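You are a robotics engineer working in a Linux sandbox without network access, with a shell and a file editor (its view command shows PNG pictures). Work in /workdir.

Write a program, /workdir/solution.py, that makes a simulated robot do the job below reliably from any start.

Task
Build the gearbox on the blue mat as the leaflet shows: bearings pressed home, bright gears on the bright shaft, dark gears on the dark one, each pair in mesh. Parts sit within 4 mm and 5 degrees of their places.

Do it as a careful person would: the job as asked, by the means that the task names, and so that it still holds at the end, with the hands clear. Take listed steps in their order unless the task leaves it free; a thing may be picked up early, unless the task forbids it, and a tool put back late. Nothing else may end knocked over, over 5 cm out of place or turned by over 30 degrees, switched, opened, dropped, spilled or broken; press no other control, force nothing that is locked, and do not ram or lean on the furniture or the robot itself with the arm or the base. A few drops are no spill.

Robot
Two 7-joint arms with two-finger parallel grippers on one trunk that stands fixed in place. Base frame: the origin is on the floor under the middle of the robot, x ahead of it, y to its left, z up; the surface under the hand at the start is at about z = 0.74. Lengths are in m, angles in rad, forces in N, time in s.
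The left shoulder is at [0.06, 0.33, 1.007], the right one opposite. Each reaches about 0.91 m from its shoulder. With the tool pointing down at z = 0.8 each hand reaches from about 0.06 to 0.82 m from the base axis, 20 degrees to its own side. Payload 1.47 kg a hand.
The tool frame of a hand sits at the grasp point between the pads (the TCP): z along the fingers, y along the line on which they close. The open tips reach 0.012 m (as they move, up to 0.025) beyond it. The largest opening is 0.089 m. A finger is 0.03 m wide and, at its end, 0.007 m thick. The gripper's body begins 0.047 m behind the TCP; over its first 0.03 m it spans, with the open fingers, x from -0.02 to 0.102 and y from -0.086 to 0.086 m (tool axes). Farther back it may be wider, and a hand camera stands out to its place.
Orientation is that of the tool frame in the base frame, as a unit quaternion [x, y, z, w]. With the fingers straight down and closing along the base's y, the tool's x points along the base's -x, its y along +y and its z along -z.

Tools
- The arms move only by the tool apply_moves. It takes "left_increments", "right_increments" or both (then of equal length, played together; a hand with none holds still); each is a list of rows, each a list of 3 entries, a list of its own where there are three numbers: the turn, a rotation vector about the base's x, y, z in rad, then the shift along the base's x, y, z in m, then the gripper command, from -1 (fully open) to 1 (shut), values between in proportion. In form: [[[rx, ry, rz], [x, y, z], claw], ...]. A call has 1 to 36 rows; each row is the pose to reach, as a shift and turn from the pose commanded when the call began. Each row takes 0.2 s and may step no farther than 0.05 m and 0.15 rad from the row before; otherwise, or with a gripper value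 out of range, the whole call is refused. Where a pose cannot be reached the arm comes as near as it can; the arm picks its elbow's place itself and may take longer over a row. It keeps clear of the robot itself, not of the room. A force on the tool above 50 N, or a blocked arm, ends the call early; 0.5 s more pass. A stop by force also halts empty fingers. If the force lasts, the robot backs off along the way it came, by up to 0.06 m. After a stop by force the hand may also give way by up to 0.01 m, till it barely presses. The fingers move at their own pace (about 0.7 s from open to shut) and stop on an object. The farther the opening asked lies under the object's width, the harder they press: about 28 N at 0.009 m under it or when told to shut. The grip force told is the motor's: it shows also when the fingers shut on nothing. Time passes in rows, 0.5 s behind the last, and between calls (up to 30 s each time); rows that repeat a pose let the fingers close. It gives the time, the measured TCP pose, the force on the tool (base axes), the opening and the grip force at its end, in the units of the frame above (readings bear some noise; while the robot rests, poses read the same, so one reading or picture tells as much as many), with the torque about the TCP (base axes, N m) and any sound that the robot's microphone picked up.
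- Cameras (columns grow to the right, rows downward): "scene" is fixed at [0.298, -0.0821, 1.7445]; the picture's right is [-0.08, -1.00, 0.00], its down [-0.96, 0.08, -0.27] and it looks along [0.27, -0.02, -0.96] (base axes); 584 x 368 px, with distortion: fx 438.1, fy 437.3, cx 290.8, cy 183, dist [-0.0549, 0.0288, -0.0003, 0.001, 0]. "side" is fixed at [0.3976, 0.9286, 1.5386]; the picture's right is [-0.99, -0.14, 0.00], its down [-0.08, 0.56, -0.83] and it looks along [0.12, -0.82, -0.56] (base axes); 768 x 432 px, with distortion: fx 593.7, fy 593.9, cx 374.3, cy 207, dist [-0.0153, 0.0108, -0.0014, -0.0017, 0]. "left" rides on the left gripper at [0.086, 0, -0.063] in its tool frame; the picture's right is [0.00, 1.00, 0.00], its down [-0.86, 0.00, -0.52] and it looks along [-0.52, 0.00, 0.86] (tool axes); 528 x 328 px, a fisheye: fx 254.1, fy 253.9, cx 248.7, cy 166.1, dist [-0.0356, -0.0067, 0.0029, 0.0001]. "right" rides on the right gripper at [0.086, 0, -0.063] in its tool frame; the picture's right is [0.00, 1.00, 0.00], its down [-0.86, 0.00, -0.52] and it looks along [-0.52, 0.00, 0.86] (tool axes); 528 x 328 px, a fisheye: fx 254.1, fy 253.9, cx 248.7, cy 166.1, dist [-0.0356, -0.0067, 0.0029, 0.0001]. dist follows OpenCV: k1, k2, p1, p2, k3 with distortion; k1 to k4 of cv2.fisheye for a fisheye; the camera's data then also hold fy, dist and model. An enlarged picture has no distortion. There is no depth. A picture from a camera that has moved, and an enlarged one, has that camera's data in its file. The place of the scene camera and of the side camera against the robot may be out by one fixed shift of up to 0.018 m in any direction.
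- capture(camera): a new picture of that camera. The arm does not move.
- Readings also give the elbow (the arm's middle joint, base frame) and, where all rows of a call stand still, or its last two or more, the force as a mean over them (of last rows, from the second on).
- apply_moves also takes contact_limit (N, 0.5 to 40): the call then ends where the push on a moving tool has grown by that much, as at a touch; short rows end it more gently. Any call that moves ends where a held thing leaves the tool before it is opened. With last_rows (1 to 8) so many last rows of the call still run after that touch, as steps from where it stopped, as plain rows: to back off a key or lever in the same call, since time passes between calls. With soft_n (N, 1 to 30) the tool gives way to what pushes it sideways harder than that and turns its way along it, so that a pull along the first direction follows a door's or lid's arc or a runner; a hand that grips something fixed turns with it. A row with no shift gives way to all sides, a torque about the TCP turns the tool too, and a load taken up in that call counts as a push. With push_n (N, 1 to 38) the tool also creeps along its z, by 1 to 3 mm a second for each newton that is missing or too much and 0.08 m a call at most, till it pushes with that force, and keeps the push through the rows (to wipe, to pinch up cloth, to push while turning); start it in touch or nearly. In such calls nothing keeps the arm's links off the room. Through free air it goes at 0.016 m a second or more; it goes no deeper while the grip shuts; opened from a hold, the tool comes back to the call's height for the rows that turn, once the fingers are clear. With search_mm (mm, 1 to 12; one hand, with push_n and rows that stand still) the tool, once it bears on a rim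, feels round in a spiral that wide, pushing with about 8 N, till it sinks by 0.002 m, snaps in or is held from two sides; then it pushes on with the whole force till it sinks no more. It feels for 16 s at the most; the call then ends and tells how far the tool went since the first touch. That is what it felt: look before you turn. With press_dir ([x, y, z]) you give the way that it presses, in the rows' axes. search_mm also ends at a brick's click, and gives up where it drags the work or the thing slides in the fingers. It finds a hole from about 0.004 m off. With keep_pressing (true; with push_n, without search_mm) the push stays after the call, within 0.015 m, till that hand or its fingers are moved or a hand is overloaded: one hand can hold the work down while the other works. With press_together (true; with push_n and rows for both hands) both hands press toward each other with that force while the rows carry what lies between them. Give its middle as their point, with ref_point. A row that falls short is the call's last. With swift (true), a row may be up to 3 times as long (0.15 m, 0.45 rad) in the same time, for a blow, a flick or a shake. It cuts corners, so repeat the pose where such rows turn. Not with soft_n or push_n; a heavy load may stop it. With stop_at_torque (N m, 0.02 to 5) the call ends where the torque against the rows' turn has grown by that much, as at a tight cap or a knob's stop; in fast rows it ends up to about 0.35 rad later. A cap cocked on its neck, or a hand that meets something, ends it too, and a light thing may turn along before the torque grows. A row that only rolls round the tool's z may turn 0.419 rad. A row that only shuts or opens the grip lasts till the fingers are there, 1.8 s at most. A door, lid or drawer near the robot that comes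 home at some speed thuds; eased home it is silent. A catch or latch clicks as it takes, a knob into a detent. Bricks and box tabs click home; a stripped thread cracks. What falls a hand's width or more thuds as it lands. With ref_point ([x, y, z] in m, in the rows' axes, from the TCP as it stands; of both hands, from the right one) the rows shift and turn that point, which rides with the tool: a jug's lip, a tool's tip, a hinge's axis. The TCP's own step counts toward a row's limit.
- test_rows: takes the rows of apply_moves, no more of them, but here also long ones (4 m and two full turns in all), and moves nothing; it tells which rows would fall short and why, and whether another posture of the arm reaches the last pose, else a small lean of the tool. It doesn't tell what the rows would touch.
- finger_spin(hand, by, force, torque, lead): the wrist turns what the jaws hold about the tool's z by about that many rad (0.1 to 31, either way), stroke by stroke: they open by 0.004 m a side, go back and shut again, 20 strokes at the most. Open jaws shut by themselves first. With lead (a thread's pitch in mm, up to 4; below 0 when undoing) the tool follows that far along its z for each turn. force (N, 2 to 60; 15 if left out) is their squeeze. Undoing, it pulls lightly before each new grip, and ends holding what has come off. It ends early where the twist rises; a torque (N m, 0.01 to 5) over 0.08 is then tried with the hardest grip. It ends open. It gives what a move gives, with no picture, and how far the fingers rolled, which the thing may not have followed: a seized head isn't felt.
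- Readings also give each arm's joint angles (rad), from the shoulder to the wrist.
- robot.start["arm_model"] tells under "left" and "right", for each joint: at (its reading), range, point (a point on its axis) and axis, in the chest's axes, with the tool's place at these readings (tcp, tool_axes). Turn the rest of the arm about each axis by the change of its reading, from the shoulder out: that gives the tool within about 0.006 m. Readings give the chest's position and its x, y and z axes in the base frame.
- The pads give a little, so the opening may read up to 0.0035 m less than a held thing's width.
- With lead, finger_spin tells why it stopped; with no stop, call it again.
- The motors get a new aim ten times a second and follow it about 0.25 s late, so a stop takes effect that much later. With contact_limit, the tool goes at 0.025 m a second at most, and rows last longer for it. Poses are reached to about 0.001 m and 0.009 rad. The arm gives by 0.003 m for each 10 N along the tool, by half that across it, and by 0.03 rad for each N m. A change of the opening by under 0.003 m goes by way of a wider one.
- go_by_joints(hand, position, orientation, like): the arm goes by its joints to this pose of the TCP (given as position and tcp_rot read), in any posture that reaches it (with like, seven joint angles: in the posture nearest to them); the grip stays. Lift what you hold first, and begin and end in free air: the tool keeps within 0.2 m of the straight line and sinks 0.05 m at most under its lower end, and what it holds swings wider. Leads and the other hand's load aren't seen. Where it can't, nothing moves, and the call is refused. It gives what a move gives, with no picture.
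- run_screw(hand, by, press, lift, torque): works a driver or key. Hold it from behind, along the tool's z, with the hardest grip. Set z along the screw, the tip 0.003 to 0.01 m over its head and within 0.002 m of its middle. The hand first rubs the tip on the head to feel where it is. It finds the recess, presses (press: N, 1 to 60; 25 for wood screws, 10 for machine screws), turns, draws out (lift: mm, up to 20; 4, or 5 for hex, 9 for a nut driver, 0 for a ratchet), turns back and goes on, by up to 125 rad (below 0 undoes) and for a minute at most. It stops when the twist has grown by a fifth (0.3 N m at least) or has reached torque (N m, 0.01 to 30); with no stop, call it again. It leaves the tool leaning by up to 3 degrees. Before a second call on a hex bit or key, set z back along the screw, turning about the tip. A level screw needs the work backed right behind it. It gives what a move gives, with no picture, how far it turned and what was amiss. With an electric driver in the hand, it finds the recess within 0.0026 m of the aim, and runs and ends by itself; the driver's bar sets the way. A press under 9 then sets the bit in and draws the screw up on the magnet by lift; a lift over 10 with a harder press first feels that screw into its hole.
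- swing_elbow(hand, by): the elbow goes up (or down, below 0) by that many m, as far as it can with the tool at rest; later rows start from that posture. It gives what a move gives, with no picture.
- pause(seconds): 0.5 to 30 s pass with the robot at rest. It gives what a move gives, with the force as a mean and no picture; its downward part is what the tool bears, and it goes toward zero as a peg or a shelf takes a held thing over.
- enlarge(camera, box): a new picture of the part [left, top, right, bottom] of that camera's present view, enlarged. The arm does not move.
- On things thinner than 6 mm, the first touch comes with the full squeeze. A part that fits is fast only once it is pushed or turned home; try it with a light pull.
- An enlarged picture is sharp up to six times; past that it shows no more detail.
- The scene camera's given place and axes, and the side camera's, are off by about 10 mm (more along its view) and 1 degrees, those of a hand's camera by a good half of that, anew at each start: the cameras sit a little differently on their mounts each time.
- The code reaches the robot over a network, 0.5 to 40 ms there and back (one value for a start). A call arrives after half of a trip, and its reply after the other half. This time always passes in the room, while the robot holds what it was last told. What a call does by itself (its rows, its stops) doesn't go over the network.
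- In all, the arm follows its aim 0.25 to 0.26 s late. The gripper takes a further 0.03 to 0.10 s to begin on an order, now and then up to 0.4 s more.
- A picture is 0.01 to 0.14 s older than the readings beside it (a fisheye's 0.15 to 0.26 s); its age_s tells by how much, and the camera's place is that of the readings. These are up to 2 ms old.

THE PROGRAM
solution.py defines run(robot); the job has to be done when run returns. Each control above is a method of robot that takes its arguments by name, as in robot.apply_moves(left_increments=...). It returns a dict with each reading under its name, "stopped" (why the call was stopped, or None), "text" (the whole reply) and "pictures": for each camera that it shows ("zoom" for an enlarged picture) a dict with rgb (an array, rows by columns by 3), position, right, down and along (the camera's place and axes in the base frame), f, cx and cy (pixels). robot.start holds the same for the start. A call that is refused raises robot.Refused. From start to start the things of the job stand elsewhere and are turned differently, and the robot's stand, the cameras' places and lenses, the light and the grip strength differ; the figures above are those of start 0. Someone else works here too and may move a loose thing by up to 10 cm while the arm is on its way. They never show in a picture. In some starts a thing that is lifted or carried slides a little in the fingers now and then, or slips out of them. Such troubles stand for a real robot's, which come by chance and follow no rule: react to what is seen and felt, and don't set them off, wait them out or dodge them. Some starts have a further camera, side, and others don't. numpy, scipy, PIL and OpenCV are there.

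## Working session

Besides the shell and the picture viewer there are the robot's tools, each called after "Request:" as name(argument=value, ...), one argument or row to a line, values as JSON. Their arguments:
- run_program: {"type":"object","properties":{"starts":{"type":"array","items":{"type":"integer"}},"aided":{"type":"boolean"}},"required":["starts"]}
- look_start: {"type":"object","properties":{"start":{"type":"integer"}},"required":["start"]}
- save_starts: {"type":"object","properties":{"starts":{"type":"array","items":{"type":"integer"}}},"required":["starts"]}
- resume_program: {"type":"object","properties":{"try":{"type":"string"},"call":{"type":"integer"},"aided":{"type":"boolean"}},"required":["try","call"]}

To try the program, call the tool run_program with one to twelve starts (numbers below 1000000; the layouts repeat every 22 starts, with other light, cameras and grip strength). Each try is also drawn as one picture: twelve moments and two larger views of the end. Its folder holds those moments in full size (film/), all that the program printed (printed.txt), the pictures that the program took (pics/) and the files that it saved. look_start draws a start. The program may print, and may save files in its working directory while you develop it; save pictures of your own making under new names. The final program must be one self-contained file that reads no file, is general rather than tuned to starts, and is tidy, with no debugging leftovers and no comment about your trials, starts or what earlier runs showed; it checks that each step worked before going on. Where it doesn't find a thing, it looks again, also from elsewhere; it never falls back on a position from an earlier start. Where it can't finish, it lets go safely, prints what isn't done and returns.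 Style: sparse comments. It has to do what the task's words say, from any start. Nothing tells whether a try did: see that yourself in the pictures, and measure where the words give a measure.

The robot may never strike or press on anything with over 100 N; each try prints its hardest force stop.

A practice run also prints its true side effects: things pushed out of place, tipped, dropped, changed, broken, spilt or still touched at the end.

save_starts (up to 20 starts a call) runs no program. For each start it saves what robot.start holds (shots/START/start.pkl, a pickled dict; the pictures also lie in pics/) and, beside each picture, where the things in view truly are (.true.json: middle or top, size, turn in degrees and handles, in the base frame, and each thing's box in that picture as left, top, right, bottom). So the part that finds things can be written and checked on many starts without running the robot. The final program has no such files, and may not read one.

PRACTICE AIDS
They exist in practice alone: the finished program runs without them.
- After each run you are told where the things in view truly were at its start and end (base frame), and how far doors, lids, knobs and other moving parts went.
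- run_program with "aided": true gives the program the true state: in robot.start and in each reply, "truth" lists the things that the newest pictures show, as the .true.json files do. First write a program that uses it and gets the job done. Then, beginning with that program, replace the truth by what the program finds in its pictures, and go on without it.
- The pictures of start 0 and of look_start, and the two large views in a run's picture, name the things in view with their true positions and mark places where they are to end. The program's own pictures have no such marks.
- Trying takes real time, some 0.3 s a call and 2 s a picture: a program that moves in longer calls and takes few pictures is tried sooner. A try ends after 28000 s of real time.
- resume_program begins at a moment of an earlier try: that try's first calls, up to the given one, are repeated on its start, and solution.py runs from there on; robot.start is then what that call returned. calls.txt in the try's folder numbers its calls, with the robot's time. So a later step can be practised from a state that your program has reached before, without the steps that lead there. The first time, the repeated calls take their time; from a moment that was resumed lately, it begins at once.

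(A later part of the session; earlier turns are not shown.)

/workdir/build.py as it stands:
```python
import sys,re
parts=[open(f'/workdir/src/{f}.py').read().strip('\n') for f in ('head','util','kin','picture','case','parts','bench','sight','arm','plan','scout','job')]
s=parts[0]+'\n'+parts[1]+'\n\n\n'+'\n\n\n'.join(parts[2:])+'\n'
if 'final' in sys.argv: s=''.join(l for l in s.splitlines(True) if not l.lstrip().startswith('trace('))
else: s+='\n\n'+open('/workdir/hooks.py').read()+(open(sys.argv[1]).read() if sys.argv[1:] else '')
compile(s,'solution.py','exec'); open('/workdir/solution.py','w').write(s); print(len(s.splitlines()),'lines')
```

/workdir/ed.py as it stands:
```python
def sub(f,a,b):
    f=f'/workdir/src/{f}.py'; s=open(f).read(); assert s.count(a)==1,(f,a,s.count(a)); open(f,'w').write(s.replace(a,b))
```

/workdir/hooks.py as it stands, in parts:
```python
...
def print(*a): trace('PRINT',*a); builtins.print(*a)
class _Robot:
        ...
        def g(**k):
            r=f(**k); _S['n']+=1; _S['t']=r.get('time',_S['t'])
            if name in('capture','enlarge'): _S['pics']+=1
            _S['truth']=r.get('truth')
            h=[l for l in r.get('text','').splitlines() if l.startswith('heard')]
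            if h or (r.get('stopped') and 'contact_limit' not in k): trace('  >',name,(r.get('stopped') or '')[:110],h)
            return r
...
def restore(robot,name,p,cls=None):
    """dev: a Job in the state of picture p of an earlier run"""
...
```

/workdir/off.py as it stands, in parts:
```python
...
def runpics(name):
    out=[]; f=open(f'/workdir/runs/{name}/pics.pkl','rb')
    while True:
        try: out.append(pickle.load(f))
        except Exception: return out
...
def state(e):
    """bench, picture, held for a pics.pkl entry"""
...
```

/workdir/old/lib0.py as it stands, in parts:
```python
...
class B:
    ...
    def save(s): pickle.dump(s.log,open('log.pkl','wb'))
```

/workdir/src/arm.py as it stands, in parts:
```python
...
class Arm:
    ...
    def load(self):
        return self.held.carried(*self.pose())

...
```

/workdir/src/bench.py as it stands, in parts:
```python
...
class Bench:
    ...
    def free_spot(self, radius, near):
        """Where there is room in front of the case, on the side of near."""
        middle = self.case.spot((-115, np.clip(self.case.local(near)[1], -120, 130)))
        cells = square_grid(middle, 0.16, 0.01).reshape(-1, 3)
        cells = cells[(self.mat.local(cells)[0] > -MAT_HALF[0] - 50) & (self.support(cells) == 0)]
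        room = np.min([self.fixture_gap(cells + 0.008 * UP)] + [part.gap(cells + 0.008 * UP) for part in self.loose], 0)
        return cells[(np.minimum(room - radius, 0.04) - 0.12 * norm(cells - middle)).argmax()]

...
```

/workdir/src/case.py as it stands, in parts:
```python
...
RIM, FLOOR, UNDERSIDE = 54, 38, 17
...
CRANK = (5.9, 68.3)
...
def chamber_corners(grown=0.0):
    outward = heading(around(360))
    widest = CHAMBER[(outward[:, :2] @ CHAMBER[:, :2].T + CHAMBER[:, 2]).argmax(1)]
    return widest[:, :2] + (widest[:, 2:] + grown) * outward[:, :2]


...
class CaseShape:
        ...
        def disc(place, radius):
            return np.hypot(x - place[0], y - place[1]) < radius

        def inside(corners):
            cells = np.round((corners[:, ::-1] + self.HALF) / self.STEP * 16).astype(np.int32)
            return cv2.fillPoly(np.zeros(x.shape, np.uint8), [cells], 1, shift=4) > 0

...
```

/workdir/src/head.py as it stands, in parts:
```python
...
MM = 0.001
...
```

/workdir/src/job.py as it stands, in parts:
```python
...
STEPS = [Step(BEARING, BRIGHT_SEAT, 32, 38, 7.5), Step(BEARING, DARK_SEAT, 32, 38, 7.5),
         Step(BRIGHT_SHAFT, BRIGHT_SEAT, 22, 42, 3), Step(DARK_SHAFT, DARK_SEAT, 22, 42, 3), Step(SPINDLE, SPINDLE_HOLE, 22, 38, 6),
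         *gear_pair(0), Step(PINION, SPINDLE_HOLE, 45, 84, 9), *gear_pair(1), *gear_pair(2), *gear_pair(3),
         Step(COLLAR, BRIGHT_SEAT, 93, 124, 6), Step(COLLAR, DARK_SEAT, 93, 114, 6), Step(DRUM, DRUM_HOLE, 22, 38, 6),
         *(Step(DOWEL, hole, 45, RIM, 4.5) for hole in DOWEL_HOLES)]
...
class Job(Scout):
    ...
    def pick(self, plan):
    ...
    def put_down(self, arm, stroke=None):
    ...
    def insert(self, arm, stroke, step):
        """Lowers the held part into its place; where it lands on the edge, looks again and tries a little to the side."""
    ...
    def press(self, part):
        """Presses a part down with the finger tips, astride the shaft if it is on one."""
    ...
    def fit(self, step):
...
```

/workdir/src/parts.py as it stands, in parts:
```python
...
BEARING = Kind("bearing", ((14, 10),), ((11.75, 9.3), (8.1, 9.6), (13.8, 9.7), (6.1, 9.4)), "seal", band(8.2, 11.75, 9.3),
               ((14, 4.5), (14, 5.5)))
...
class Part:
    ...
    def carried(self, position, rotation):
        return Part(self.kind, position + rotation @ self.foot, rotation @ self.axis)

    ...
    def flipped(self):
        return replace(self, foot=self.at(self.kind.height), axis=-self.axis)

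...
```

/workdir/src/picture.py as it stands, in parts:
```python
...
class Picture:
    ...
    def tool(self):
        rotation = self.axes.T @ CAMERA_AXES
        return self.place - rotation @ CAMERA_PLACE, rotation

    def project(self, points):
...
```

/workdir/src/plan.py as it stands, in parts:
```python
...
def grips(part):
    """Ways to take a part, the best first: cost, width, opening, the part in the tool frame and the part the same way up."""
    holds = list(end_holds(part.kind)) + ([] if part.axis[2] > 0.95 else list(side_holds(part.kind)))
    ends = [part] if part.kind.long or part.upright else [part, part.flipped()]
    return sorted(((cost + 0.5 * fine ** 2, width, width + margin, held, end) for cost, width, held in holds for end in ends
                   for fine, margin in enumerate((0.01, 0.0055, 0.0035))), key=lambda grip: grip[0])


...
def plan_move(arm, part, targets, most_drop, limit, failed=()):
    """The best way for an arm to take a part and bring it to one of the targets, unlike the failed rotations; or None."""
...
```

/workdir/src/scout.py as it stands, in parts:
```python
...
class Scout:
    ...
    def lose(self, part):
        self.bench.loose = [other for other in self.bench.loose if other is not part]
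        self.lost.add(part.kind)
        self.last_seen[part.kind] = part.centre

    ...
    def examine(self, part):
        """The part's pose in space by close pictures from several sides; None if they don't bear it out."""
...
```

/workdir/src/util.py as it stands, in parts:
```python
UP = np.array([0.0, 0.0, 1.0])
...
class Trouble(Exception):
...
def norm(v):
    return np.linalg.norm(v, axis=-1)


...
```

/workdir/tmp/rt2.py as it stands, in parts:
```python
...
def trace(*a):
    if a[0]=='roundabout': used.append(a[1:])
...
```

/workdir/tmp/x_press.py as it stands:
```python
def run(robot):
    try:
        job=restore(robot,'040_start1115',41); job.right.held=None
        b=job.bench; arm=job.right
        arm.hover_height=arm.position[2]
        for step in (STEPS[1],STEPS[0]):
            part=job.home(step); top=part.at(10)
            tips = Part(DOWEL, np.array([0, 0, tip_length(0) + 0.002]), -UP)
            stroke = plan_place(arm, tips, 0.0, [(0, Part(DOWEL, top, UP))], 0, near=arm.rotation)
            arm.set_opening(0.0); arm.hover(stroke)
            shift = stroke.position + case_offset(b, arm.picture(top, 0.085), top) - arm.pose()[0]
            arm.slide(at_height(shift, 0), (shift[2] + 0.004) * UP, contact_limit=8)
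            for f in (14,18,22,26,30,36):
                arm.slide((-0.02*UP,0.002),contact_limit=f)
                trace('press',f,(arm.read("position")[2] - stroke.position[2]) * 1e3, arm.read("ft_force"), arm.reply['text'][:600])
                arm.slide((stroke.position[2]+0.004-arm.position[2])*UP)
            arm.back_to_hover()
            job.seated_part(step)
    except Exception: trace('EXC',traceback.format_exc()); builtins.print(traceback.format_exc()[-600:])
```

```bash
cd /workdir; cat > tmp/x_b.py <<'EOF'
del STEPS[2:]
EOF
python build.py tmp/x_b.py; cat src/plan.py
```

```text
2420 lines
YAWS = around(48)
RELEASE = 0.0045
MOST_LEAN = 1.15
DRAG_SHARES = np.linspace(0.2, 1, 5)[:, None]


@dataclass
class Stroke:
    """A pose that the tool goes straight down to from rise above it, where the arm has these joints."""
    cost: float
    position: np.ndarray
    rotation: np.ndarray
    joints: np.ndarray
    rise: float
    opening: float
    held: Part
    target: Part
    drop: float = 0.0


@dataclass
class Plan:
    cost: float
    arm: Arm
    part: Part
    width: float
    pick: Stroke
    way_out: np.ndarray
    place: Stroke


def pitch_of(held):
    return math.atan2(-held.axis[0], -held.axis[2])


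def in_hand(kind, pitch, pad, height, depth=0.0):
    """The part in the tool frame, with a point of the pads at that height (mm) and depth past its axis."""
    axis, past = np.array([-math.sin(pitch), 0, -math.cos(pitch)]), np.sign(pitch) * np.array([-math.cos(pitch), 0, math.sin(pitch)])
    return Part(kind, pad - (height * axis + depth * past) * MM, axis)


def end_holds(kind):
    """Holds from the top end: their cost, width and the part in the tool frame."""
    pitches, shifts = (0, 0.12, 0.25, 0.4, 0.55, 0.7), (0, 4, -4, 8, -8, 11, -11)
    for (rank, (radius, bite)), pitch, shift in itertools.product(enumerate(kind.holds), pitches, shifts):
        cost = 0.3 * rank + 0.006 * shift ** 2 + 3 * max(pitch - 0.3, 0) * (not kind.slender)
        for sign in (1, -1) if pitch else (1,):
            pad = np.array([sign * shift * MM, 0, tip_length(2 * radius * MM)])
            yield cost, 2 * radius * MM, in_hand(kind, sign * pitch, pad, bite)


def side_holds(kind):
    """Holds from the side with a corner of the pads, for a part that lies; best where they grip a long line near its middle."""
    radius = kind.holds[0][0]
    _, low, top = min(kind.cylinders(), key=lambda cylinder: abs(cylinder[0] - radius))
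    depths = (0.55 * radius, 0.8 * radius) if kind.slender else (3, 6)
    corners = np.arange(top + 9, low, -6 if kind.long else -3)
    for pitch, depth, corner in itertools.product((0.55, 0.7, 0.85, 1.0, 1.2, 1.57), depths, corners):
        first, last = max(corner - min(depth * math.tan(pitch), 28), low), min(corner + depth / math.tan(pitch), top)
        if last - first < 6 or (radius < kind.radius - 1 and corner - 28 * math.sin(pitch) < low + 2):
            continue
        cost = 0.4 + 0.1 * max(12 - last + first, 0) + 0.3 * max(abs(first + last - kind.height) / 2 - 4, 0) / (last - first)
        for sign in (1, -1):
            pad = np.array([-sign * 0.014, 0, tip_length(2 * radius * MM)])
            yield cost + 0.5 * (sign < 0), 2 * radius * MM, in_hand(kind, sign * pitch, pad, corner, depth)


def grips(part):
    """Ways to take a part, the best first: cost, width, opening, the part in the tool frame and the part the same way up."""
    holds = list(end_holds(part.kind)) + ([] if part.axis[2] > 0.95 else list(side_holds(part.kind)))
    ends = [part] if part.kind.long or part.upright else [part, part.flipped()]
    return sorted(((cost + 0.5 * fine ** 2, width, width + margin, held, end) for cost, width, held in holds for end in ends
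                   for fine, margin in enumerate((0.01, 0.0055, 0.0035))), key=lambda grip: grip[0])


def hand_rotations(axis, pitch, most_roll):
    """The rotations of a hand at that pitch to an axis, as far as it points down and closes nearly level."""
    rotations = frame_of(axis) @ hand_rotation(YAWS + math.atan2(axis[1], axis[0]), pitch)
    return rotations[(abs(rotations[:, 2, 1]) <= most_roll) & (rotations[:, 2, 2] < -math.cos(MOST_LEAN))]


def awkwardness(rotations):
    return 0.8 * np.arccos(np.minimum(-rotations[:, 2, 2], 1)) + 3 * abs(rotations[:, 2, 1])


def clearances(bench, positions, rotations, hand, offsets, without=None):
    """For each pose and each offset from it: the least gap between the hand and anything else."""
    centres = placed(hand, positions, rotations)[:, None] + offsets[:, None]
    return (bench.gap(centres, without) - hand[:, 3] - 0.002 * (hand[:, 3] > 0)).min(-1)


def tightness(gaps):
    return 2.5 * np.clip(1 - gaps / 0.005, 0, 1) ** 2


def needed_rise(bench, part, hand, position, rotation):
    """How far the hand has to rise to clear the part, and to bring the part clear of the case."""
    heights, tips = part.skin()[:, 2], placed(hand[:7], position, rotation)[:, 2].min()
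    return max(0.05, heights.max() + 0.018 - tips, bench.skyline(part.centre) + 0.026 - heights.min())


def best_stroke(arm, costs, positions, rotations, hand, targets, limit):
    """The cheapest of these poses that the arm can work at: its cost, index, posture and rise; or None."""
    best = None
    for index in np.argsort(costs):
        if costs[index] >= limit:
            break
        rise = needed_rise(arm.bench, targets[index], hand, positions[index], rotations[index])
        joints, cost = arm.stroke(positions[index], rotations[index], rise)
        if costs[index] + 0.6 * cost < limit:
            limit = costs[index] + 0.6 * cost
            best = limit, index, joints, rise
    return best


def plan_place(arm, held, width, targets, most_drop, limit=12.0, near=None):
    """How to lower a held part to one of the targets (cost, part); it may have to be let go up to most_drop above."""
    poses = [(cost, target, rotation) for cost, target in targets if cost < limit
             for rotation in hand_rotations(target.axis, pitch_of(held), 0.01)]
    if not poses:
        return None
    costs, targets, rotations = zip(*poses)
    rotations = np.array(rotations)
    positions = np.array([target.foot for target in targets]) - rotations @ held.foot
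    hand = np.concatenate([hand_balls(width + RELEASE), hand_balls(width)[:42]])
    heights = np.array([0, 1.5, 3, 4.5, 6, 7.5, 9, 11, 14, 20, 30, 45, 65, 90]) * MM
    gaps = np.minimum.accumulate(clearances(arm.bench, positions, rotations, hand, heights[:, None] * UP)[:, ::-1], 1)[:, ::-1]
    options = np.where((gaps[:, :7] > 0.0006) & (heights[:7] <= most_drop), heights[:7] * 120 + 0.5 * tightness(gaps[:, 3:10]), np.inf)
    costs = costs + options.min(1) + awkwardness(rotations)
    if near is not None:
        costs += 0.08 * norm(rotations[..., 0] - near[:, 0])
    best = best_stroke(arm, costs, positions, rotations, hand, targets, limit)
    if best is None:
        return None
    cost, index, joints, rise = best
    drop = heights[options[index].argmin()]
    return Stroke(cost, positions[index], rotations[index], joints, rise, width + RELEASE, held, targets[index], drop)


def way_out(bench, part):
    """The sideways shift that frees a part from under an overhang before it is lifted."""
    if part.upright and (part.kind.long or bench.in_case(part.centre)):
        return np.zeros(3)
    skin = part.skin() + 0.002 * UP
    shifts = np.concatenate([np.zeros((1, 3))] + [length * heading(around(12)) for length in (0.003, 0.007, 0.012, 0.02)])

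    def worst_gap(offsets):
        return min(bench.solid_gap(skin + offsets[:, None], part).min(), 0.0015)

    start = worst_gap(np.zeros((1, 3)))
    merits = [worst_gap(shift + np.arange(0, 0.04, 0.004)[:, None] * UP) + min(worst_gap(shift[None] / 2) - start, 0) for shift in shifts]
    return shifts[np.argmax(merits - 0.1 * norm(shifts))]


def plan_move(arm, part, targets, most_drop, limit, failed=()):
    """The best way for an arm to take a part and bring it to one of the targets, unlike the failed rotations; or None."""
    bench, best, places = arm.bench, None, {}
    out = way_out(bench, part)
    path = np.array([0, 0.005, 0.018, 0.032, 0.05])[:, None] * UP
    path = np.concatenate([path, path[1:] + out]) if out.any() else path
    for base, width, opening, held, end in grips(part):
        if base >= limit:
            break
        rotations = hand_rotations(end.axis, pitch_of(held), 0.4)
        positions = end.foot - rotations @ held.foot
        hand = np.concatenate([hand_balls(opening), hand_balls(width)[:42]])
        costs = base + awkwardness(rotations)
        fit = (costs < limit) & arm.kinematics.in_reach(positions, rotations)
        fit &= placed(hand[:7], positions, rotations)[..., 2].min(1, initial=np.inf) > bench.case.pose[2] + 0.0007
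        if not fit.any() or places.get(held, True) is None or (held.gap(hand[:, :3]) - hand[:, 3]).min() < -0.0005:
            continue
        for balls in (hand[:42:3], hand):
            fit[fit] = clearances(bench, positions[fit], rotations[fit], balls, path[:1], part)[:, 0] > 0.0007
        positions, rotations, costs = positions[fit], rotations[fit], costs[fit]
        gaps = clearances(bench, positions, rotations, hand, path[1:], part).min(1)
        costs = np.where(gaps > 0.0007, costs + tightness(gaps), np.inf)
        if costs.min(initial=np.inf) >= limit:
            continue
        eyes = positions + 0.05 * UP + rotations @ CAMERA_PLACE
        costs += 0.8 * bench.hidden(end.ring(*part.kind.marks[0], 6)[0][:, None], eyes, part).mean(0)
        costs += 0.05 * norm(rotations[..., 0] - arm.rotation[:, 0])
        costs += sum(1.5 * np.exp(-((rotations - other) ** 2).sum((1, 2)) / 0.3) for other in failed)
        pick = best_stroke(arm, costs, positions, rotations, hand, [part] * len(costs), limit)
        if pick is None:
            continue
        cost, index, joints, rise = pick
        if held not in places:
            places[held] = plan_place(arm, held, width, targets, most_drop, limit - base, rotations[index])
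        place = places[held]
        if place and cost + place.cost < limit:
            pick = Stroke(cost, positions[index], rotations[index], joints, rise, opening, held, end)
            best = Plan(cost + place.cost, arm, part, width, pick, out, place)
            limit = best.cost - 0.25
    return best


def openness(bench, part, shifts):
    """From 0 to 3 for each shift of a part: how much room it has round it, low down and higher up."""
    skin = part.skin()
    footprint = skin * [1, 1, 0] + skin[:, 2].min() * UP + shifts[..., None, :]
    return sum(np.minimum(bench.gap(footprint + rise * UP, part).min(-1) / rise, 1) for rise in (0.02, 0.04, 0.08))


def drag_shifts(bench, part, shoulder):
    """The finger tips' shifts that bring a part toward more room, the best first: the gain, the shift, and the part's own shift."""
    kind = part.kind
    shifts = np.array([0, 0.009, 0.018, 0.03, 0.042])[:, None, None] * heading(around(24))
    moves = (shifts - (shifts @ part.axis)[..., None] * part.axis) / 2 if kind.slender and not part.upright else shifts
    scrapes = bench.solid_gap(part.skin() + 0.002 * UP + (moves[..., None, :] * DRAG_SHARES)[..., None, :], part).min((2, 3))
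    gains = openness(bench, part, moves) + 500 * np.minimum(scrapes, 0.0015) + 4 * moves @ unit(shoulder - part.centre) - 3 * norm(shifts)
    gains = gains[1:] - gains[0]
    if kind.slender and part.upright:  # a longer stroke would topple it
        options = zip(gains.max(0), 0.008 * unit(shifts[1]), 0.008 * unit(shifts[1]))
    else:
        options = zip(gains.ravel(), shifts[1:].reshape(-1, 3), moves[1:].reshape(-1, 3))
    return sorted((option for option in options if option[0] > 0.05), key=lambda option: -option[0])


def touches(part):
    """Poses of the shut hand with its tips on a part: their positions and rotations, and the point of the tips that touches."""
    leans = turn_of([lean * way for lean in (0.3, 0.6) for way in heading(around(8))])
    rotations = np.concatenate([hand_rotation(around(72)), *(leans[:, None] @ hand_rotation(YAWS[::3]))])
    pads = np.array([(x * MM, y * MM, tip_length(0.0)) for x in (-11, -9, -7, 0, 7, 9, 11) for y in (-5, -3.5, -2, 0, 2, 3.5, 5)])
    heights = rotations[:, 2] @ pads.T
    turns, points = np.nonzero(heights < heights.min(1, keepdims=True) + 0.0003)
    top = part.at(part.kind.height) if part.upright else part.centre + min(part.kind.holds[0][0] * MM, np.ptp(part.skin()[:, 2]) / 2) * UP
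    return top - np.einsum("nij,nj->ni", rotations[turns], pads[points]), rotations[turns], pads[points]


def plan_drag(arm, part, failed):
    """Where to set the shut finger tips on a part, and their shift that slides or rolls it into the open; or None."""
    bench, hand, best, limit = arm.bench, hand_balls(0.0), None, 9.0
    positions, rotations, pads = touches(part)
    fit = arm.kinematics.in_reach(positions, rotations)
    for balls, heights in ((hand[:42:3], [0]), (hand, [0]), (hand, [0, 6, 14, 30, 50])):
        positions, rotations, pads = positions[fit], rotations[fit], pads[fit]
        gaps = clearances(bench, positions, rotations, balls, np.outer(heights, UP) * MM, part).min(1)
        fit = gaps > 0.0007
    costs = 0.5 * np.arccos(np.minimum(-rotations[:, 2, 2], 1)) + np.where(fit, tightness(gaps), np.inf) + norm(pads[:, :2] * [10, 40])
    costs += sum(np.exp(-((rotations - other) ** 2).sum((1, 2)) / 0.1) for other in failed)
    for gain, shift, move in drag_shifts(bench, part, arm.kinematics.points[0]):
        trail = part.kind.slender * (0.005 * unit(shift) if part.upright else move)
        uncovered = np.maximum(abs(pads - trail @ rotations - [0, 0, tip_length(0.0)]) - [0.013, 0.006, 0.0005], 0)
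        crosswise = abs(rotations[..., 1] @ unit(shift)) * (part.kind.slender and part.upright)
        totals = costs + 0.5 / (gain + 0.1) + 400 * norm(uncovered) + 5 * crosswise ** 2
        if (fit := totals < limit).any():
            gaps = clearances(bench, positions[fit], rotations[fit], hand, DRAG_SHARES * shift, part).min(1)
            totals[fit] += np.where(gaps > 0.0005, 0.5 * tightness(gaps), np.inf)
        if found := best_stroke(arm, totals, positions, rotations, hand, [part] * len(totals), limit):
            limit, index, joints, rise = found
            best = Stroke(limit, positions[index], rotations[index], joints, rise, 0.0, None, part.moved(0.8 * move)), shift
    return best
```

Request:
run_program(
  starts=[1115,1114],
  aided=true,
)

```text
start 1115: the program ran to its end; ended at 182 s after 100 calls; force stops 0; side effects: none; picture: runs/043_start1115/film.png
truly, at the start (base frame, m): long bright shaft middle [0.788, -0.204, 0.796], turned -90.0 degrees; dark shaft middle [0.788, -0.25, 0.791], turned -90.0 degrees; short yellow-plated spindle middle [0.756, -0.427, 0.771], turned -117.0 degrees; shift drum middle [0.627, -0.314, 0.782], turned 61.0 degrees; bronze thrust collar middle [0.509, -0.119, 0.744], turned 63.0 degrees; hollow dowel middle [0.68, -0.269, 0.75], turned 85.0 degrees; bronze thrust collar middle [0.584, -0.194, 0.744], turned 69.0 degrees; hollow dowel middle [0.693, -0.218, 0.75], turned -135.0 degrees; bright red-ringed gear middle [0.574, -0.06, 0.746], turned 69.0 degrees; dark red-ringed gear middle [0.439, 0.207, 0.746], turned -73.0 degrees; bright yellow-ringed gear middle [0.463, 0.101, 0.746], turned 143.0 degrees; dark yellow-ringed gear middle [0.585, 0.201, 0.746], turned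 29.0 degrees; bright green-ringed gear middle [0.736, 0.255, 0.746], turned 60.0 degrees; dark green-ringed gear middle [0.689, 0.054, 0.746], turned -175.0 degrees; bright blue-ringed gear middle [0.569, 0.11, 0.746], turned 81.0 degrees; dark blue-ringed gear middle [0.746, 0.171, 0.746], turned 29.0 degrees
truly, at the end (base frame, m): long bright shaft middle [0.788, -0.204, 0.796], turned -90.0 degrees; dark shaft middle [0.788, -0.25, 0.791], turned -90.0 degrees; short yellow-plated spindle middle [0.756, -0.427, 0.771], turned -117.0 degrees; shift drum middle [0.627, -0.314, 0.782], turned 61.0 degrees; bronze thrust collar middle [0.509, -0.119, 0.744], turned 63.0 degrees; hollow dowel middle [0.68, -0.269, 0.75], turned 85.0 degrees; bronze thrust collar middle [0.584, -0.194, 0.744], turned 69.0 degrees; hollow dowel middle [0.693, -0.218, 0.75], turned -135.0 degrees; bright red-ringed gear middle [0.574, -0.06, 0.746], turned 69.0 degrees; dark red-ringed gear middle [0.439, 0.207, 0.746], turned -73.0 degrees; bright yellow-ringed gear middle [0.463, 0.101, 0.746], turned 143.0 degrees; dark yellow-ringed gear middle [0.585, 0.201, 0.746], turned 29.0 degrees; bright green-ringed gear middle [0.736, 0.255, 0.746], turned 60.0 degrees; dark green-ringed gear middle [0.689, 0.054, 0.746], turned -175.0 degrees; bright blue-ringed gear middle [0.569, 0.11, 0.746], turned 81.0 degrees; dark blue-ringed gear middle [0.746, 0.171, 0.746], turned 29.0 degrees
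The gearbox is built.

start 1114: the program ran to its end; ended at 190 s after 95 calls; force stops 0; side effects: none; picture: runs/043_start1114/film.png
truly, at the start (base frame, m): long bright shaft middle [0.703, -0.273, 0.796], turned -87.0 degrees; dark shaft middle [0.705, -0.319, 0.791], turned -87.0 degrees; short yellow-plated spindle middle [0.668, -0.422, 0.781], turned -165.0 degrees; shift drum middle [0.583, -0.267, 0.782], turned 179.0 degrees; bronze thrust collar middle [0.6, -0.336, 0.744], turned 90.0 degrees; hollow dowel middle [0.512, -0.102, 0.75], turned 18.0 degrees; bronze thrust collar middle [0.754, -0.48, 0.744], turned -113.0 degrees; hollow dowel middle [0.512, -0.242, 0.75], turned -144.0 degrees; bright red-ringed gear middle [0.697, 0.081, 0.746], turned -148.0 degrees; dark red-ringed gear middle [0.439, -0.052, 0.746], turned 115.0 degrees; bright yellow-ringed gear middle [0.717, 0.024, 0.746], turned -96.0 degrees; dark yellow-ringed gear middle [0.786, 0.23, 0.746], turned 107.0 degrees; bright green-ringed gear middle [0.559, 0.058, 0.746], turned 61.0 degrees; dark green-ringed gear middle [0.664, 0.221, 0.746], turned 78.0 degrees; bright blue-ringed gear middle [0.398, -0.146, 0.746], turned 153.0 degrees; dark blue-ringed gear middle [0.445, 0.124, 0.746], turned 171.0 degrees
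truly, at the end (base frame, m): long bright shaft middle [0.703, -0.273, 0.796], turned -87.0 degrees; dark shaft middle [0.705, -0.319, 0.791], turned -87.0 degrees; short yellow-plated spindle middle [0.668, -0.422, 0.781], turned -165.0 degrees; shift drum middle [0.583, -0.267, 0.782], turned 179.0 degrees; bronze thrust collar middle [0.6, -0.336, 0.744], turned 90.0 degrees; hollow dowel middle [0.512, -0.102, 0.75], turned 18.0 degrees; bronze thrust collar middle [0.754, -0.48, 0.744], turned -113.0 degrees; hollow dowel middle [0.512, -0.242, 0.75], turned -144.0 degrees; bright red-ringed gear middle [0.697, 0.081, 0.746], turned -148.0 degrees; dark red-ringed gear middle [0.439, -0.052, 0.746], turned 115.0 degrees; bright yellow-ringed gear middle [0.717, 0.024, 0.746], turned -96.0 degrees; dark yellow-ringed gear middle [0.786, 0.23, 0.746], turned 107.0 degrees; bright green-ringed gear middle [0.559, 0.058, 0.746], turned 61.0 degrees; dark green-ringed gear middle [0.664, 0.221, 0.746], turned 78.0 degrees; bright blue-ringed gear middle [0.398, -0.146, 0.746], turned 153.0 degrees; dark blue-ringed gear middle [0.445, 0.124, 0.746], turned 171.0 degrees
The gearbox is built.
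```

```bash
cd /workdir; for r in 043_start1115 043_start1114; do echo == $r; grep -E "above bearing|pressed|snap|pop" runs/$r/log.txt | cut -c1-150 | head -12; done; for r in 040_start1109 040_start1110 040_start1113 040_start1116; do echo == $r; grep -E "plan bearing|DROP bearing|PRINT The bearing|pressed" runs/$r/log.txt | cut -c1-110; done
```

```text
== 043_start1115
114s #57 p22 above bearing@[654.2 -79.3 779.4] s0.89x1 [-0.31  0.72  2.37]
122s #62 p23   > apply_moves  ['heard: snap']
122s #62 p23 pressed -4.38 [-6.2 -3.4  9.7] heard: snap
125s #64 p24 above bearing@[654.4 -79.5 777.9] s0.83x1 [-0.18  0.61  0.89]
168s #92 p32 above bearing@[ 654.6 -120.1  778.6] s0.65x1 [-0.41 -0.27  1.57]
175s #97 p33   > apply_moves  ['heard: snap']
175s #97 p33 pressed -3.58 [-4.6 -3.1 12.5] heard: snapheard: snap
178s #99 p34 above bearing@[ 654.8 -120.1  777.4] s0.66x1 [-0.2  -0.27  0.35]
== 043_start1114
139s #61 p23 above bearing@[ 605.  -129.2  778.4] s0.85x1 [-0.13  0.18  1.34]
147s #66 p24   > apply_moves  ['heard: snap']
147s #66 p24 pressed -3.58 [-4.1 -2.  11.2] heard: snap
150s #68 p25 above bearing@[ 605.1 -129.2  777.1] s0.84x1 [-0.02  0.18  0.1 ]
176s #87 p31 above bearing@[ 605.  -169.2  775.5] s0.61x1 [-0.12 -0.06 -1.5 ]
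184s #92 p32   > apply_moves  ['heard: snap']
184s #92 p32 pressed -0.64 [-4.4 -1.1 12.2] heard: snapheard: snap
187s #94 p33 above bearing@[ 604.9 -168.8  777.4] s0.82x1 [-0.17  0.29  0.31]
== 040_start1109
137s #47 p21 plan bearing@[ 365.5 -187.8  745.2] s0.72x2 right c1.0 [c0.2 yaw4.06 p-0.00 o38 d0.0] [c0.8 yaw5.
171s #62 p23 DROP bearing@[603.1 -78.  829.7] 7 8
174s #65 p23 PRINT The bearing: dropped on purpose.
183s #73 p25 pressed -10.13 [0.7 0.7 0.3] 
192s #79 p27 pressed -4.04 [-4.6 -1.4  9.3] heard: snap
201s #83 p29 plan bearing@[ 500.4 -423.8  745.2] s0.80x3 right c1.6 [c0.9 yaw5.37 p0.12 o38 d0.0] [c0.7 yaw5.3
234s #99 p31 DROP bearing@[ 603.2 -119.1  825.1] 7 8
237s #102 p31 PRINT The bearing: dropped on purpose.
245s #109 p34 PRINT The bearing: it is not at its place.
281s #125 p42 plan bearing@[ 604.2 -110.8  783. ] s0.75x3 right c1.1 [c0.0 yaw4.25 p0.03 o38 d0.0] [c1.0 yaw4.
321s #145 p48 pressed -4.47 [-4.8 -3.  10.6] heard: snapheard: snap
== 040_start1110
104s #43 p18 plan bearing@[ 454.  -457.4  745.1] s0.81x3 right c1.6 [c0.9 yaw5.24 p-0.00 o38 d0.0] [c0.6 yaw5.
169s #73 p24 pressed -4.37 [-5.3 -1.  10.7] heard: snap
176s #77 p26 plan bearing@[ 804.9 -475.3  745.1] s0.86x4 right c2.1 [c1.1 yaw5.50 p0.25 o38 d0.0] [c1.0 yaw0.0
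224s #106 p32 pressed -4.00 [-5.4 -1.3 11.6] heard: snapheard: snap
== 040_start1113
69s #27 p12 plan bearing@[ 528.6 -380.7  745.3] s0.80x4 right c0.8 [c0.1 yaw5.76 p-0.00 o38 d0.0] [c0.7 yaw5.1
95s #37 p14 DROP bearing@[ 584.9 -265.8  812.9] 2 6
98s #40 p14 PRINT The bearing: dropped on purpose.
103s #45 p16 plan bearing@[ 581.  -261.7  745.3] s0.81x2 right c1.1 [c0.3 yaw1.18 p-0.00 o38 d0.0] [c0.8 yaw5.
160s #79 p26 pressed -2.32 [-0.2 -0.4  1.6] heard: snap
165s #83 p28 plan bearing@[ 438.7 -263.8  745.3] s0.76x3 right c0.4 [c0.0 yaw6.15 p-0.00 o38 d0.0] [c0.4 yaw5.
181s #92 p30 DROP bearing@[ 502.2 -230.8  801.4] 1 5
184s #95 p30 PRINT The bearing: dropped on purpose.
188s #100 p32 plan bearing@[ 503.5 -231.7  745.3] s0.83x2 right c0.4 [c0.0 yaw6.15 p-0.00 o38 d0.0] [c0.4 yaw5
224s #126 p40 pressed -3.93 [-4.8 -2.  11.2] heard: snapheard: snap
== 040_start1116
93s #40 p17 plan bearing@[738.8 -70.4 745.4] s0.89x5 right c1.3 [c0.3 yaw0.65 p0.12 o38 d0.0] [c1.0 yaw1.96 p0
125s #51 p19 DROP bearing@[ 602.9 -130.1  827.8] 3 4
128s #54 p19 PRINT The bearing: dropped on purpose.
137s #62 p21 pressed -4.06 [-5.1 -2.1 10.1] heard: snap
142s #66 p23 plan bearing@[ 511.8 -288.3  745.4] s0.87x7 right c0.4 [c0.0 yaw1.44 p-0.00 o38 d0.0] [c0.4 yaw1.
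174s #89 p29 pressed -3.68 [-5.6 -1.5 11.7] heard: snapheard: snap
1548s #503 p167 pressed -15.42 [0.  0.2 0.3] heard: snapheard: snapheard: thud
```

```bash
cd /workdir; cat > tmp/bf.py <<'EOF'
import sys; sys.path.insert(0,'/workdir')
from off import *
ims=[]
def cut(p,c,txt,half=0.022,n=260):
    q=p.project(np.array(c)); s=half*p.focus[0]/norm(p.eye-c); h=n//2; k=h/s
    im=cv2.warpAffine(p.rgb,np.array([[k,0,h-k*q[0]],[0,k,h-k*q[1]]]),(n,n),flags=cv2.INTER_CUBIC); cv2.putText(im,txt,(2,12),0,0.45,(255,255,0)); return im
for r,L in (('040_start1115',[(19,None),(25,None),(38,None),(31,(654.4,-80.3,782)),(43,(654.4,-120,782))]),('043_start1115',[(19,None),(20,None),(29,None),(24,(654.4,-80.3,782)),(34,(654.4,-120,782))]),
    ('040_start1114',[(60,None),(71,None),(72,None),(68,(605,-129.2,782)),(78,(605,-169,782))]),('043_start1114',[(20,None),(21,None),(29,None),(25,(605,-129.2,782)),(33,(605,-169,782))])):
    E=runpics(r)
    for i,c in L:
        B,p,h=state(E[i-1])
        c=np.array(c)*MM if c else (h.carried(*p.tool()).centre if h else min([g for g in B.loose if g.kind is BEARING],key=lambda g:norm(p.project(g.centre)-p.size/2)).centre)
        ims.append(cut(p,c,f'{r[:3]} {r[-4:]} p{i}'))
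Image.fromarray(np.vstack([np.hstack(ims[i:i+5]) for i in range(0,20,5)])).save('tmp/bf.png')
EOF
timeout 300 python tmp/bf.py; sed -n 25,48p runs/040_start1115/log.txt | cut -c1-220; sed -n 57,80p runs/040_start1115/log.txt | cut -c1-220
```

```text
92s #39 p17 STEP bearing 0
96s #41 p18 loose collar(586,-194)0.93 collar(510,-119)0.93 bearing(786,-73)0.87 dowel(691,-218)0.74 bred(575,-59)0.57 dgreen(689,54)0.80 dowel(679,-268)0.62 kickpinion(479,17)0.90 bblue(570,109)0.87 bshaft(788,-205)0.67
96s #41 p18 plan bearing@[786.1 -73.5 745.3] s0.87x6 right c1.9 [c0.7 yaw3.53 p-0.25 o38 d0.0] [c1.3 yaw5.10 p-0.25 o32 d6.0] held[ 3.  0. 30.] p-0.25 out[0. 0.] to [654. -80. 772.] t0.00
107s #44 p19 hover bearing@[785.9 -73.3 745.3] s0.79x1 [-0.17  0.13  0.  ]
107s #44 p19 joints [-0.   -0.01  0.01  0.01 -0.   -0.01  0.  ] [ 0.32  1.12  0.03  0.96 -0.01  0.81 -0.06]
111s #46 p19 gripped 28.10 28.00 [0.6 1.2 0.1] [ 0.32  1.12  0.03  0.95 -0.01  0.81 -0.06]
111s #47 p20 held [-0.42 -0.    1.08] look 0.79 [ 0.87 -0.14 -1.33] -1.39
117s #50 p20 DROP bearing@[726.  -81.6 867.2]ax[0.04 0.06 1.  ] 1 4
120s #53 p20 PRINT The bearing: dropped on purpose.
121s #54 p20 STEP bearing 1
121s #54 p20 search 0 1.00 ['bearing'] 0
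122s #56 p21 loose collar(585,-197)0.94 collar(510,-122)0.93 dowel(694,-220)0.75 bred(574,-63)0.57 dgreen(689,53)0.73 dowel(683,-271)0.64 kickpinion(479,17)0.90 bblue(570,109)0.87 bshaft(789,-205)0.68 dshaft(789,-251)0.6
125s #58 p22 loose collar(585,-197)0.94 collar(510,-122)0.93 dowel(694,-220)0.75 bred(574,-63)0.57 dgreen(689,53)0.73 dowel(683,-271)0.64 kickpinion(479,17)0.90 bblue(570,109)0.87 bshaft(789,-205)0.68 dshaft(789,-251)0.6
125s #58 p22 plan bearing@[ 806.4 -108.1  745.3] s0.89x2 right c2.2 [c1.0 yaw3.40 p-0.40 o38 d0.0] [c1.2 yaw1.96 p-0.40 o32 d4.5] held[-10.   0.  29.] p-0.40 out[0. 0.] to [654. -80. 772.] t0.00
134s #61 p23 hover bearing@[ 806.5 -108.7  745.3] s0.84x1 [ 0.12 -0.57  0.  ]
134s #61 p23 joints [-0.01 -0.    0.03  0.   -0.04 -0.    0.02] [ 0.29  1.08  0.    1.1  -0.03  0.57  0.05]
138s #63 p23 gripped 28.10 28.00 [-0.4  0.1 -0.5] [ 0.29  1.08  0.    1.08 -0.03  0.57  0.06]
138s #64 p24 held [-1.74  0.    0.44] look 0.69 [ 0.55 -0.04 -1.28] 0.09
142s #65 p24 replanned [c0.9 yaw1.96 p-0.40 o32 d3.0] bearing@[654.4 -80.1 777.3]
148s #71 p25 load 0.69 0.53 0.58 [ 0.13  0.02 -0.07] -1.14
150s #73 p26 case offset [ 0.17  0.69  0.48 -1.83] 114 0.95
153s #74 p26 lowered False 0.00 [ 1.51  1.71 -3.7 ] [-1.35  1.8   1.84]
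157s #77 p27 case offset [ 0.06  0.5   0.2  -2.17] 137 0.98
157s #77 p27 above bearing@[654.8 -81.2 781.1] s0.72x1 [ 0.38 -1.07  3.88]
177s #90 p31 STEP bearing 0
180s #92 p32 loose collar(585,-197)0.94 collar(510,-122)0.93 dowel(694,-220)0.75 bred(574,-63)0.57 dgreen(689,53)0.73 dowel(683,-271)0.64 kickpinion(479,17)0.90 bblue(570,109)0.87 bshaft(789,-205)0.68 dshaft(789,-251)0.6
180s #92 p32 plan bearing@[ 506.4 -379.5  745.3] s0.76x3 right c0.9 [c0.5 yaw0.79 p-0.00 o38 d0.0] [c0.4 yaw0.92 p-0.00 o32 d3.0] held[ 0.  0. 30.] p0.00 out[0. 0.] to [ 655. -120.  772.] t0.00
194s #95 p33 hover bearing@[ 506.5 -379.3  745.7] s0.75x1 [0.09 0.17 0.42]
194s #95 p33 joints [-0.01 -0.01  0.02 -0.   -0.02 -0.    0.01] [ 0.87  0.51 -0.96  2.29  0.69  0.67  1.75]
198s #97 p33 gripped 27.30 28.00 [ 0.  -0.5  0.6] [ 0.87  0.51 -0.96  2.29  0.69  0.67  1.76]
198s #98 p34 held [-0.57  0.    0.59] look 0.54 [ 0.51 -0.13 -0.83] -0.12
207s #103 p34 DROP bearing@[ 592.9 -254.5  857.4]ax[0.04 0.08 1.  ] 3 8
208s #104 p34   > apply_moves  ['heard: thud']
210s #106 p34 PRINT The bearing: dropped on purpose.
211s #107 p34 STEP bearing 1
211s #107 p34 search 0 1.00 ['bearing'] 0
213s #109 p35 loose collar(584,-194)0.94 collar(508,-119)0.93 dowel(693,-218)0.74 bred(573,-60)0.56 dgreen(689,53)0.73 dowel(681,-269)0.66 kickpinion(479,17)0.90 bblue(570,109)0.87 bshaft(789,-203)0.66 dshaft(789,-249)0.
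215s #111 p36 loose collar(584,-194)0.94 collar(508,-119)0.93 dowel(693,-218)0.74 bred(573,-60)0.56 dgreen(689,53)0.73 dowel(681,-269)0.67 kickpinion(479,17)0.90 bblue(570,109)0.87 bshaft(789,-203)0.66 dshaft(789,-249)0.
215s #111 p36 plan bearing@[ 603.4 -299.1  745.3] s0.89x2 right c0.9 [c0.2 yaw5.76 p0.12 o38 d0.0] [c0.7 yaw0.13 p0.12 o32 d4.5] held[ 1.  0. 30.] p0.12 out[-1.  3.] to [ 655. -120.  772.] t0.00
229s #115 p37 hover bearing@[ 603.5 -299.4  745.7] s0.72x1 [ 0.14 -0.34  0.42]
229s #115 p37 joints [ 0.2   0.02 -0.21 -0.    0.14  0.   -0.1 ] [ 0.42  0.5  -0.35  2.05  0.19  0.52 -2.66]
232s #116 p37 short [1.2  1.07 2.61] [ 0.41  0.51 -0.34  2.05  0.18  0.52 -2.65]
234s #118 p37 gripped 28.20 28.00 [ 0.2  0.5 -0.4] [ 0.41  0.51 -0.34  2.05  0.18  0.52 -2.65]
234s #119 p38 held [0.34 0.   0.1 ] look 0.53 [ 0.75 -0.14 -0.73] 0.19
243s #128 p39 load 0.53 0.48 0.47 [-0.13  0.01  0.08] -0.37
245s #130 p40 case offset [0.1  0.22 0.48 0.18] 156 0.92
248s #131 p40 lowered False 0.00 [-1.03  0.02 -3.5 ] [ 1.96 -0.19  1.19]
251s #134 p41 case offset [ 0.17  0.35  0.2  -0.61] 168 0.96
```

View /workdir/tmp/bf.png

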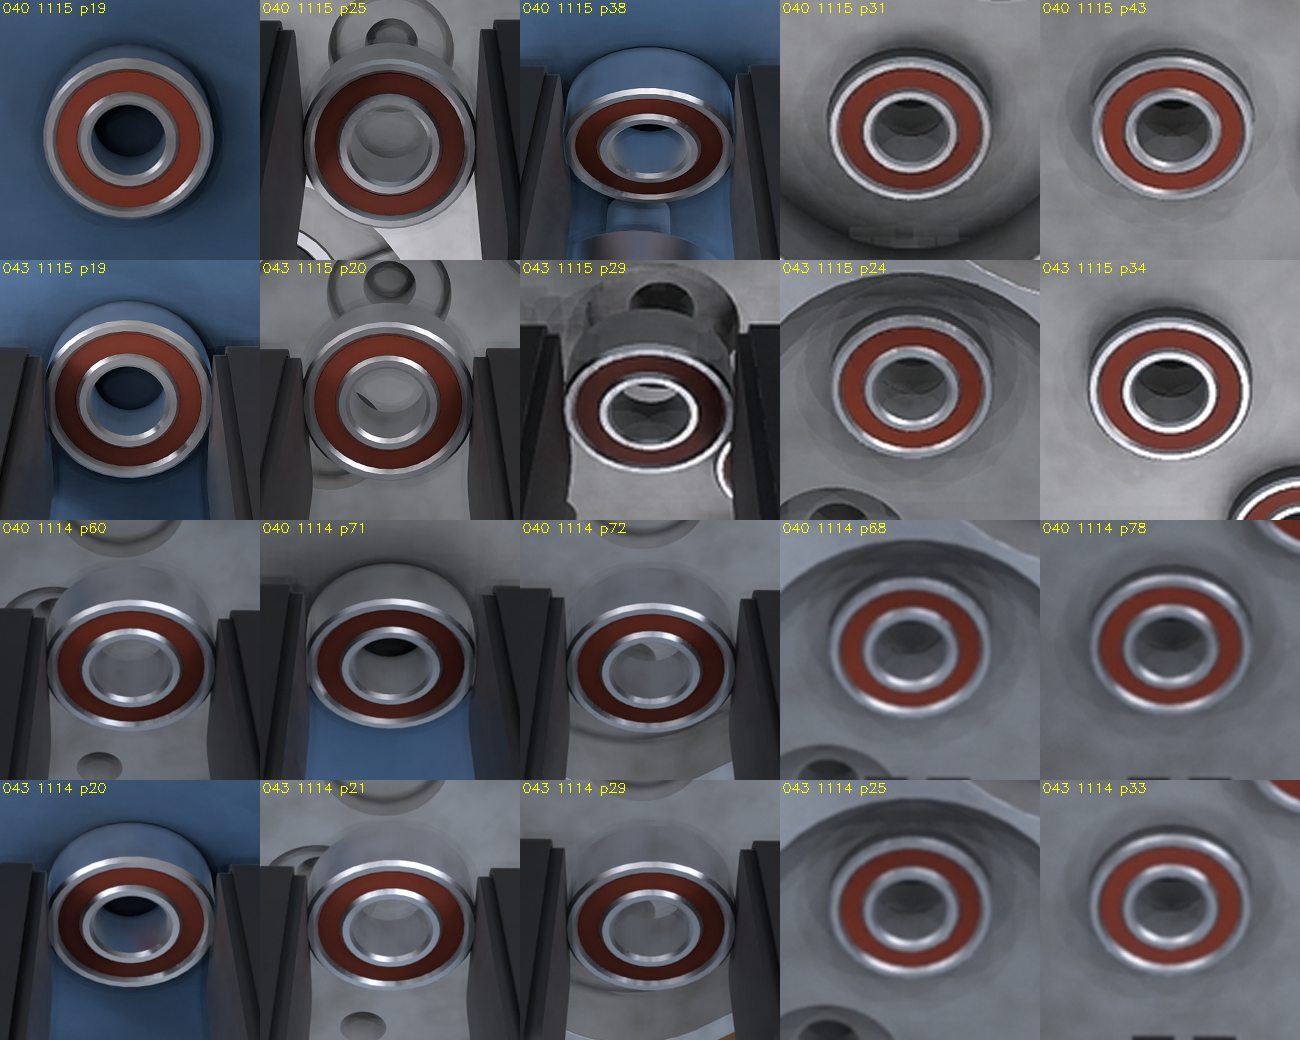

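```bash
cd /workdir; cp -r src src_bak_1330; cat ed.py; cat > tmp/e1.py <<'EOF'
import sys; sys.path.insert(0,'/workdir')
from ed import sub
# turning a bearing over
sub('parts', "((14, 4.5), (14, 5.5)))", "((14, 4.5), (14, 5.5), (14, 6.9)))")
sub('plan', "* (not kind.slender)\n        for sign in (1, -1) if pitch", "* (not kind.slender) + 3 * (kind.height - bite < 4)\n        for sign in (1, -1) if pitch")
sub('plan', "def grips(part):", "def grips(part, either_end):")
sub('plan', "ends = [part] if part.kind.long or part.upright else [part, part.flipped()]", "ends = [part, part.flipped()] if either_end and not (part.kind.long or part.upright) else [part]")
sub('plan', "def plan_move(arm, part, targets, most_drop, limit, failed=()):", "def plan_move(arm, part, targets, most_drop, limit, failed=(), either_end=True):")
sub('plan', "in grips(part):", "in grips(part, either_end):")
sub('bench', '''        rests = [(1.5 * kind.long, Part(kind, self.free_spot(kind.radius * MM, part.centre), UP))]
        spot = self.free_spot(max(kind.radius, kind.height / 2) * MM, part.centre)
        tilts = [(0.35, 1), (0.7, 1.5), (1.0, 2)]
''', '''        rests = [] if on_edge else [(1.5 * kind.long, Part(kind, self.free_spot(kind.radius * MM, part.centre), UP))]
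        spot = self.free_spot(max(kind.radius, kind.height / 2) * MM, part.centre)
        tilts = [(kind.lying_tilt, 0)] if on_edge else [(0.35, 1), (0.7, 1.5), (1.0, 2)]
''')
sub('bench', "def rests(self, part):", "def rests(self, part, on_edge=False):")
sub('job', '''    def put_down(self, arm, stroke=None):
        rests = self.bench.rests(arm.load())
''', '''    def put_down(self, arm, stroke=None, on_edge=False):
        rests = self.bench.rests(arm.load(), on_edge)
''')
sub('job', "if rest.upright or not rest.kind.slender:", "if rest.upright or not (rest.kind.slender or on_edge):")
sub('job', '''    def seat(self, step):
        """Makes sure that a part which has been let go sits at its place, pressing it where needed."""
        home, snaps = self.home(step), self.right.heard.count("snap")
''', '''    def turn_over(self, part):
        """Takes a bearing out and lays it on its other face, by way of its edge."""
        for on_edge in (False, True, False):
            plan = plan_move(self.right, part, self.bench.rests(part, on_edge), 0.003, 16.0, either_end=False)
            trace("turning", part, plan)
            if plan is None:
                raise Trouble("there is no room to turn it over")
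            self.pick(plan)
            self.put_down(self.right, plan.place, on_edge)
            laid = self.bench.loose[-1]
            part = self.examine(laid)
            if part is None or part.score < 0.2:
                self.lose(laid)
                raise Trouble("it rolled away")
            part = self.bench.loose[-1] = part.flipped() if not part.upright and part.axis @ laid.axis > 0 else part

    def seat(self, step):
        """Makes sure that a part which has been let go sits at its place, pressing it where needed."""
        home = self.home(step)
''')
sub('job', '''            high = part.foot[2] - home.foot[2]
            if high < 0.0025 and (step.kind is not BEARING or self.right.heard.count("snap") > snaps or (presses > 1 and high < 0.001)):
                return
            if presses < 3:
                self.let_go = part
                self.press(part)
        self.bench.loose.append(replace(part, sights=((0.6, part.foot + UP),) * 2))
        raise Trouble("it does not sit down")
''', '''            down = part.foot[2] - home.foot[2] < 0.0025
            if down and (step.kind is not BEARING or self.right.heard.count("snap") > self.snaps or (presses > 1 and not self.turns_left)):
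                return
            if presses < 3:
                self.let_go = part
                self.press(part)
        self.bench.loose.append(replace(home if down else part, sights=((0.6, part.foot + UP),) * 2))
        if not down:
            raise Trouble("it does not sit down")
        self.turns_left -= 1
        self.turn_over(self.bench.loose[-1])
        raise Trouble("it did not snap in, and has been turned over")
''')
sub('job', "        self.searches_left = 2\n", "        self.searches_left, self.turns_left, self.snaps = 2, 3, self.right.heard.count(\"snap\")\n")
sub('job', "        self.let_go = None  # where the last part left the fingers\n", "        self.let_go = None  # where the last part left the fingers\n        self.turns_left = self.snaps = 0\n")
# the crank pocket
sub('case', "RIM, FLOOR, UNDERSIDE = 54, 38, 17", "RIM, FLOOR, CRANK_FLOOR, UNDERSIDE = 54, 38, 32, 17")
sub('case', '''"""Distances in plan (mm) to the case's walls, its body, the clamps' bolts and their bars."""''', '''"""Distances in plan (mm) to the case's walls, its body, the clamps' bolts, their bars, and the body less the crank's pocket."""''')
sub('case', '''        layers = body & ~inside(chamber_corners()) & ~disc(CRANK, 38.7), body, bolts, bars
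''', '''        raised = body & ~disc(CRANK, 38.7)
        layers = raised & ~inside(chamber_corners()), body, bolts, bars, raised
''')
sub('case', "self.tops, self.bottoms = np.array([RIM, FLOOR, 27, UNDERSIDE]), np.array([UNDERSIDE, UNDERSIDE, 0, -9])", "self.tops, self.bottoms = np.array([RIM, CRANK_FLOOR, 27, UNDERSIDE, FLOOR]), np.array([UNDERSIDE, UNDERSIDE, 0, -9, UNDERSIDE])")
EOF
python tmp/e1.py; cat > tmp/x_turn.py <<'EOF'
def run(robot):
    try:
        job=restore(robot,'040_start1115',41); job.right.held=None; job.right.hover_height=job.right.position[2]
        job.let_go=job.home(job.todo[0]); job.fit(job.todo[0])
    except Exception: trace('EXC',traceback.format_exc()); builtins.print(traceback.format_exc()[-600:])
EOF
python build.py tmp/x_turn.py
```

```text
def sub(f,a,b):
    f=f'/workdir/src/{f}.py'; s=open(f).read(); assert s.count(a)==1,(f,a,s.count(a)); open(f,'w').write(s.replace(a,b))
2446 lines
```

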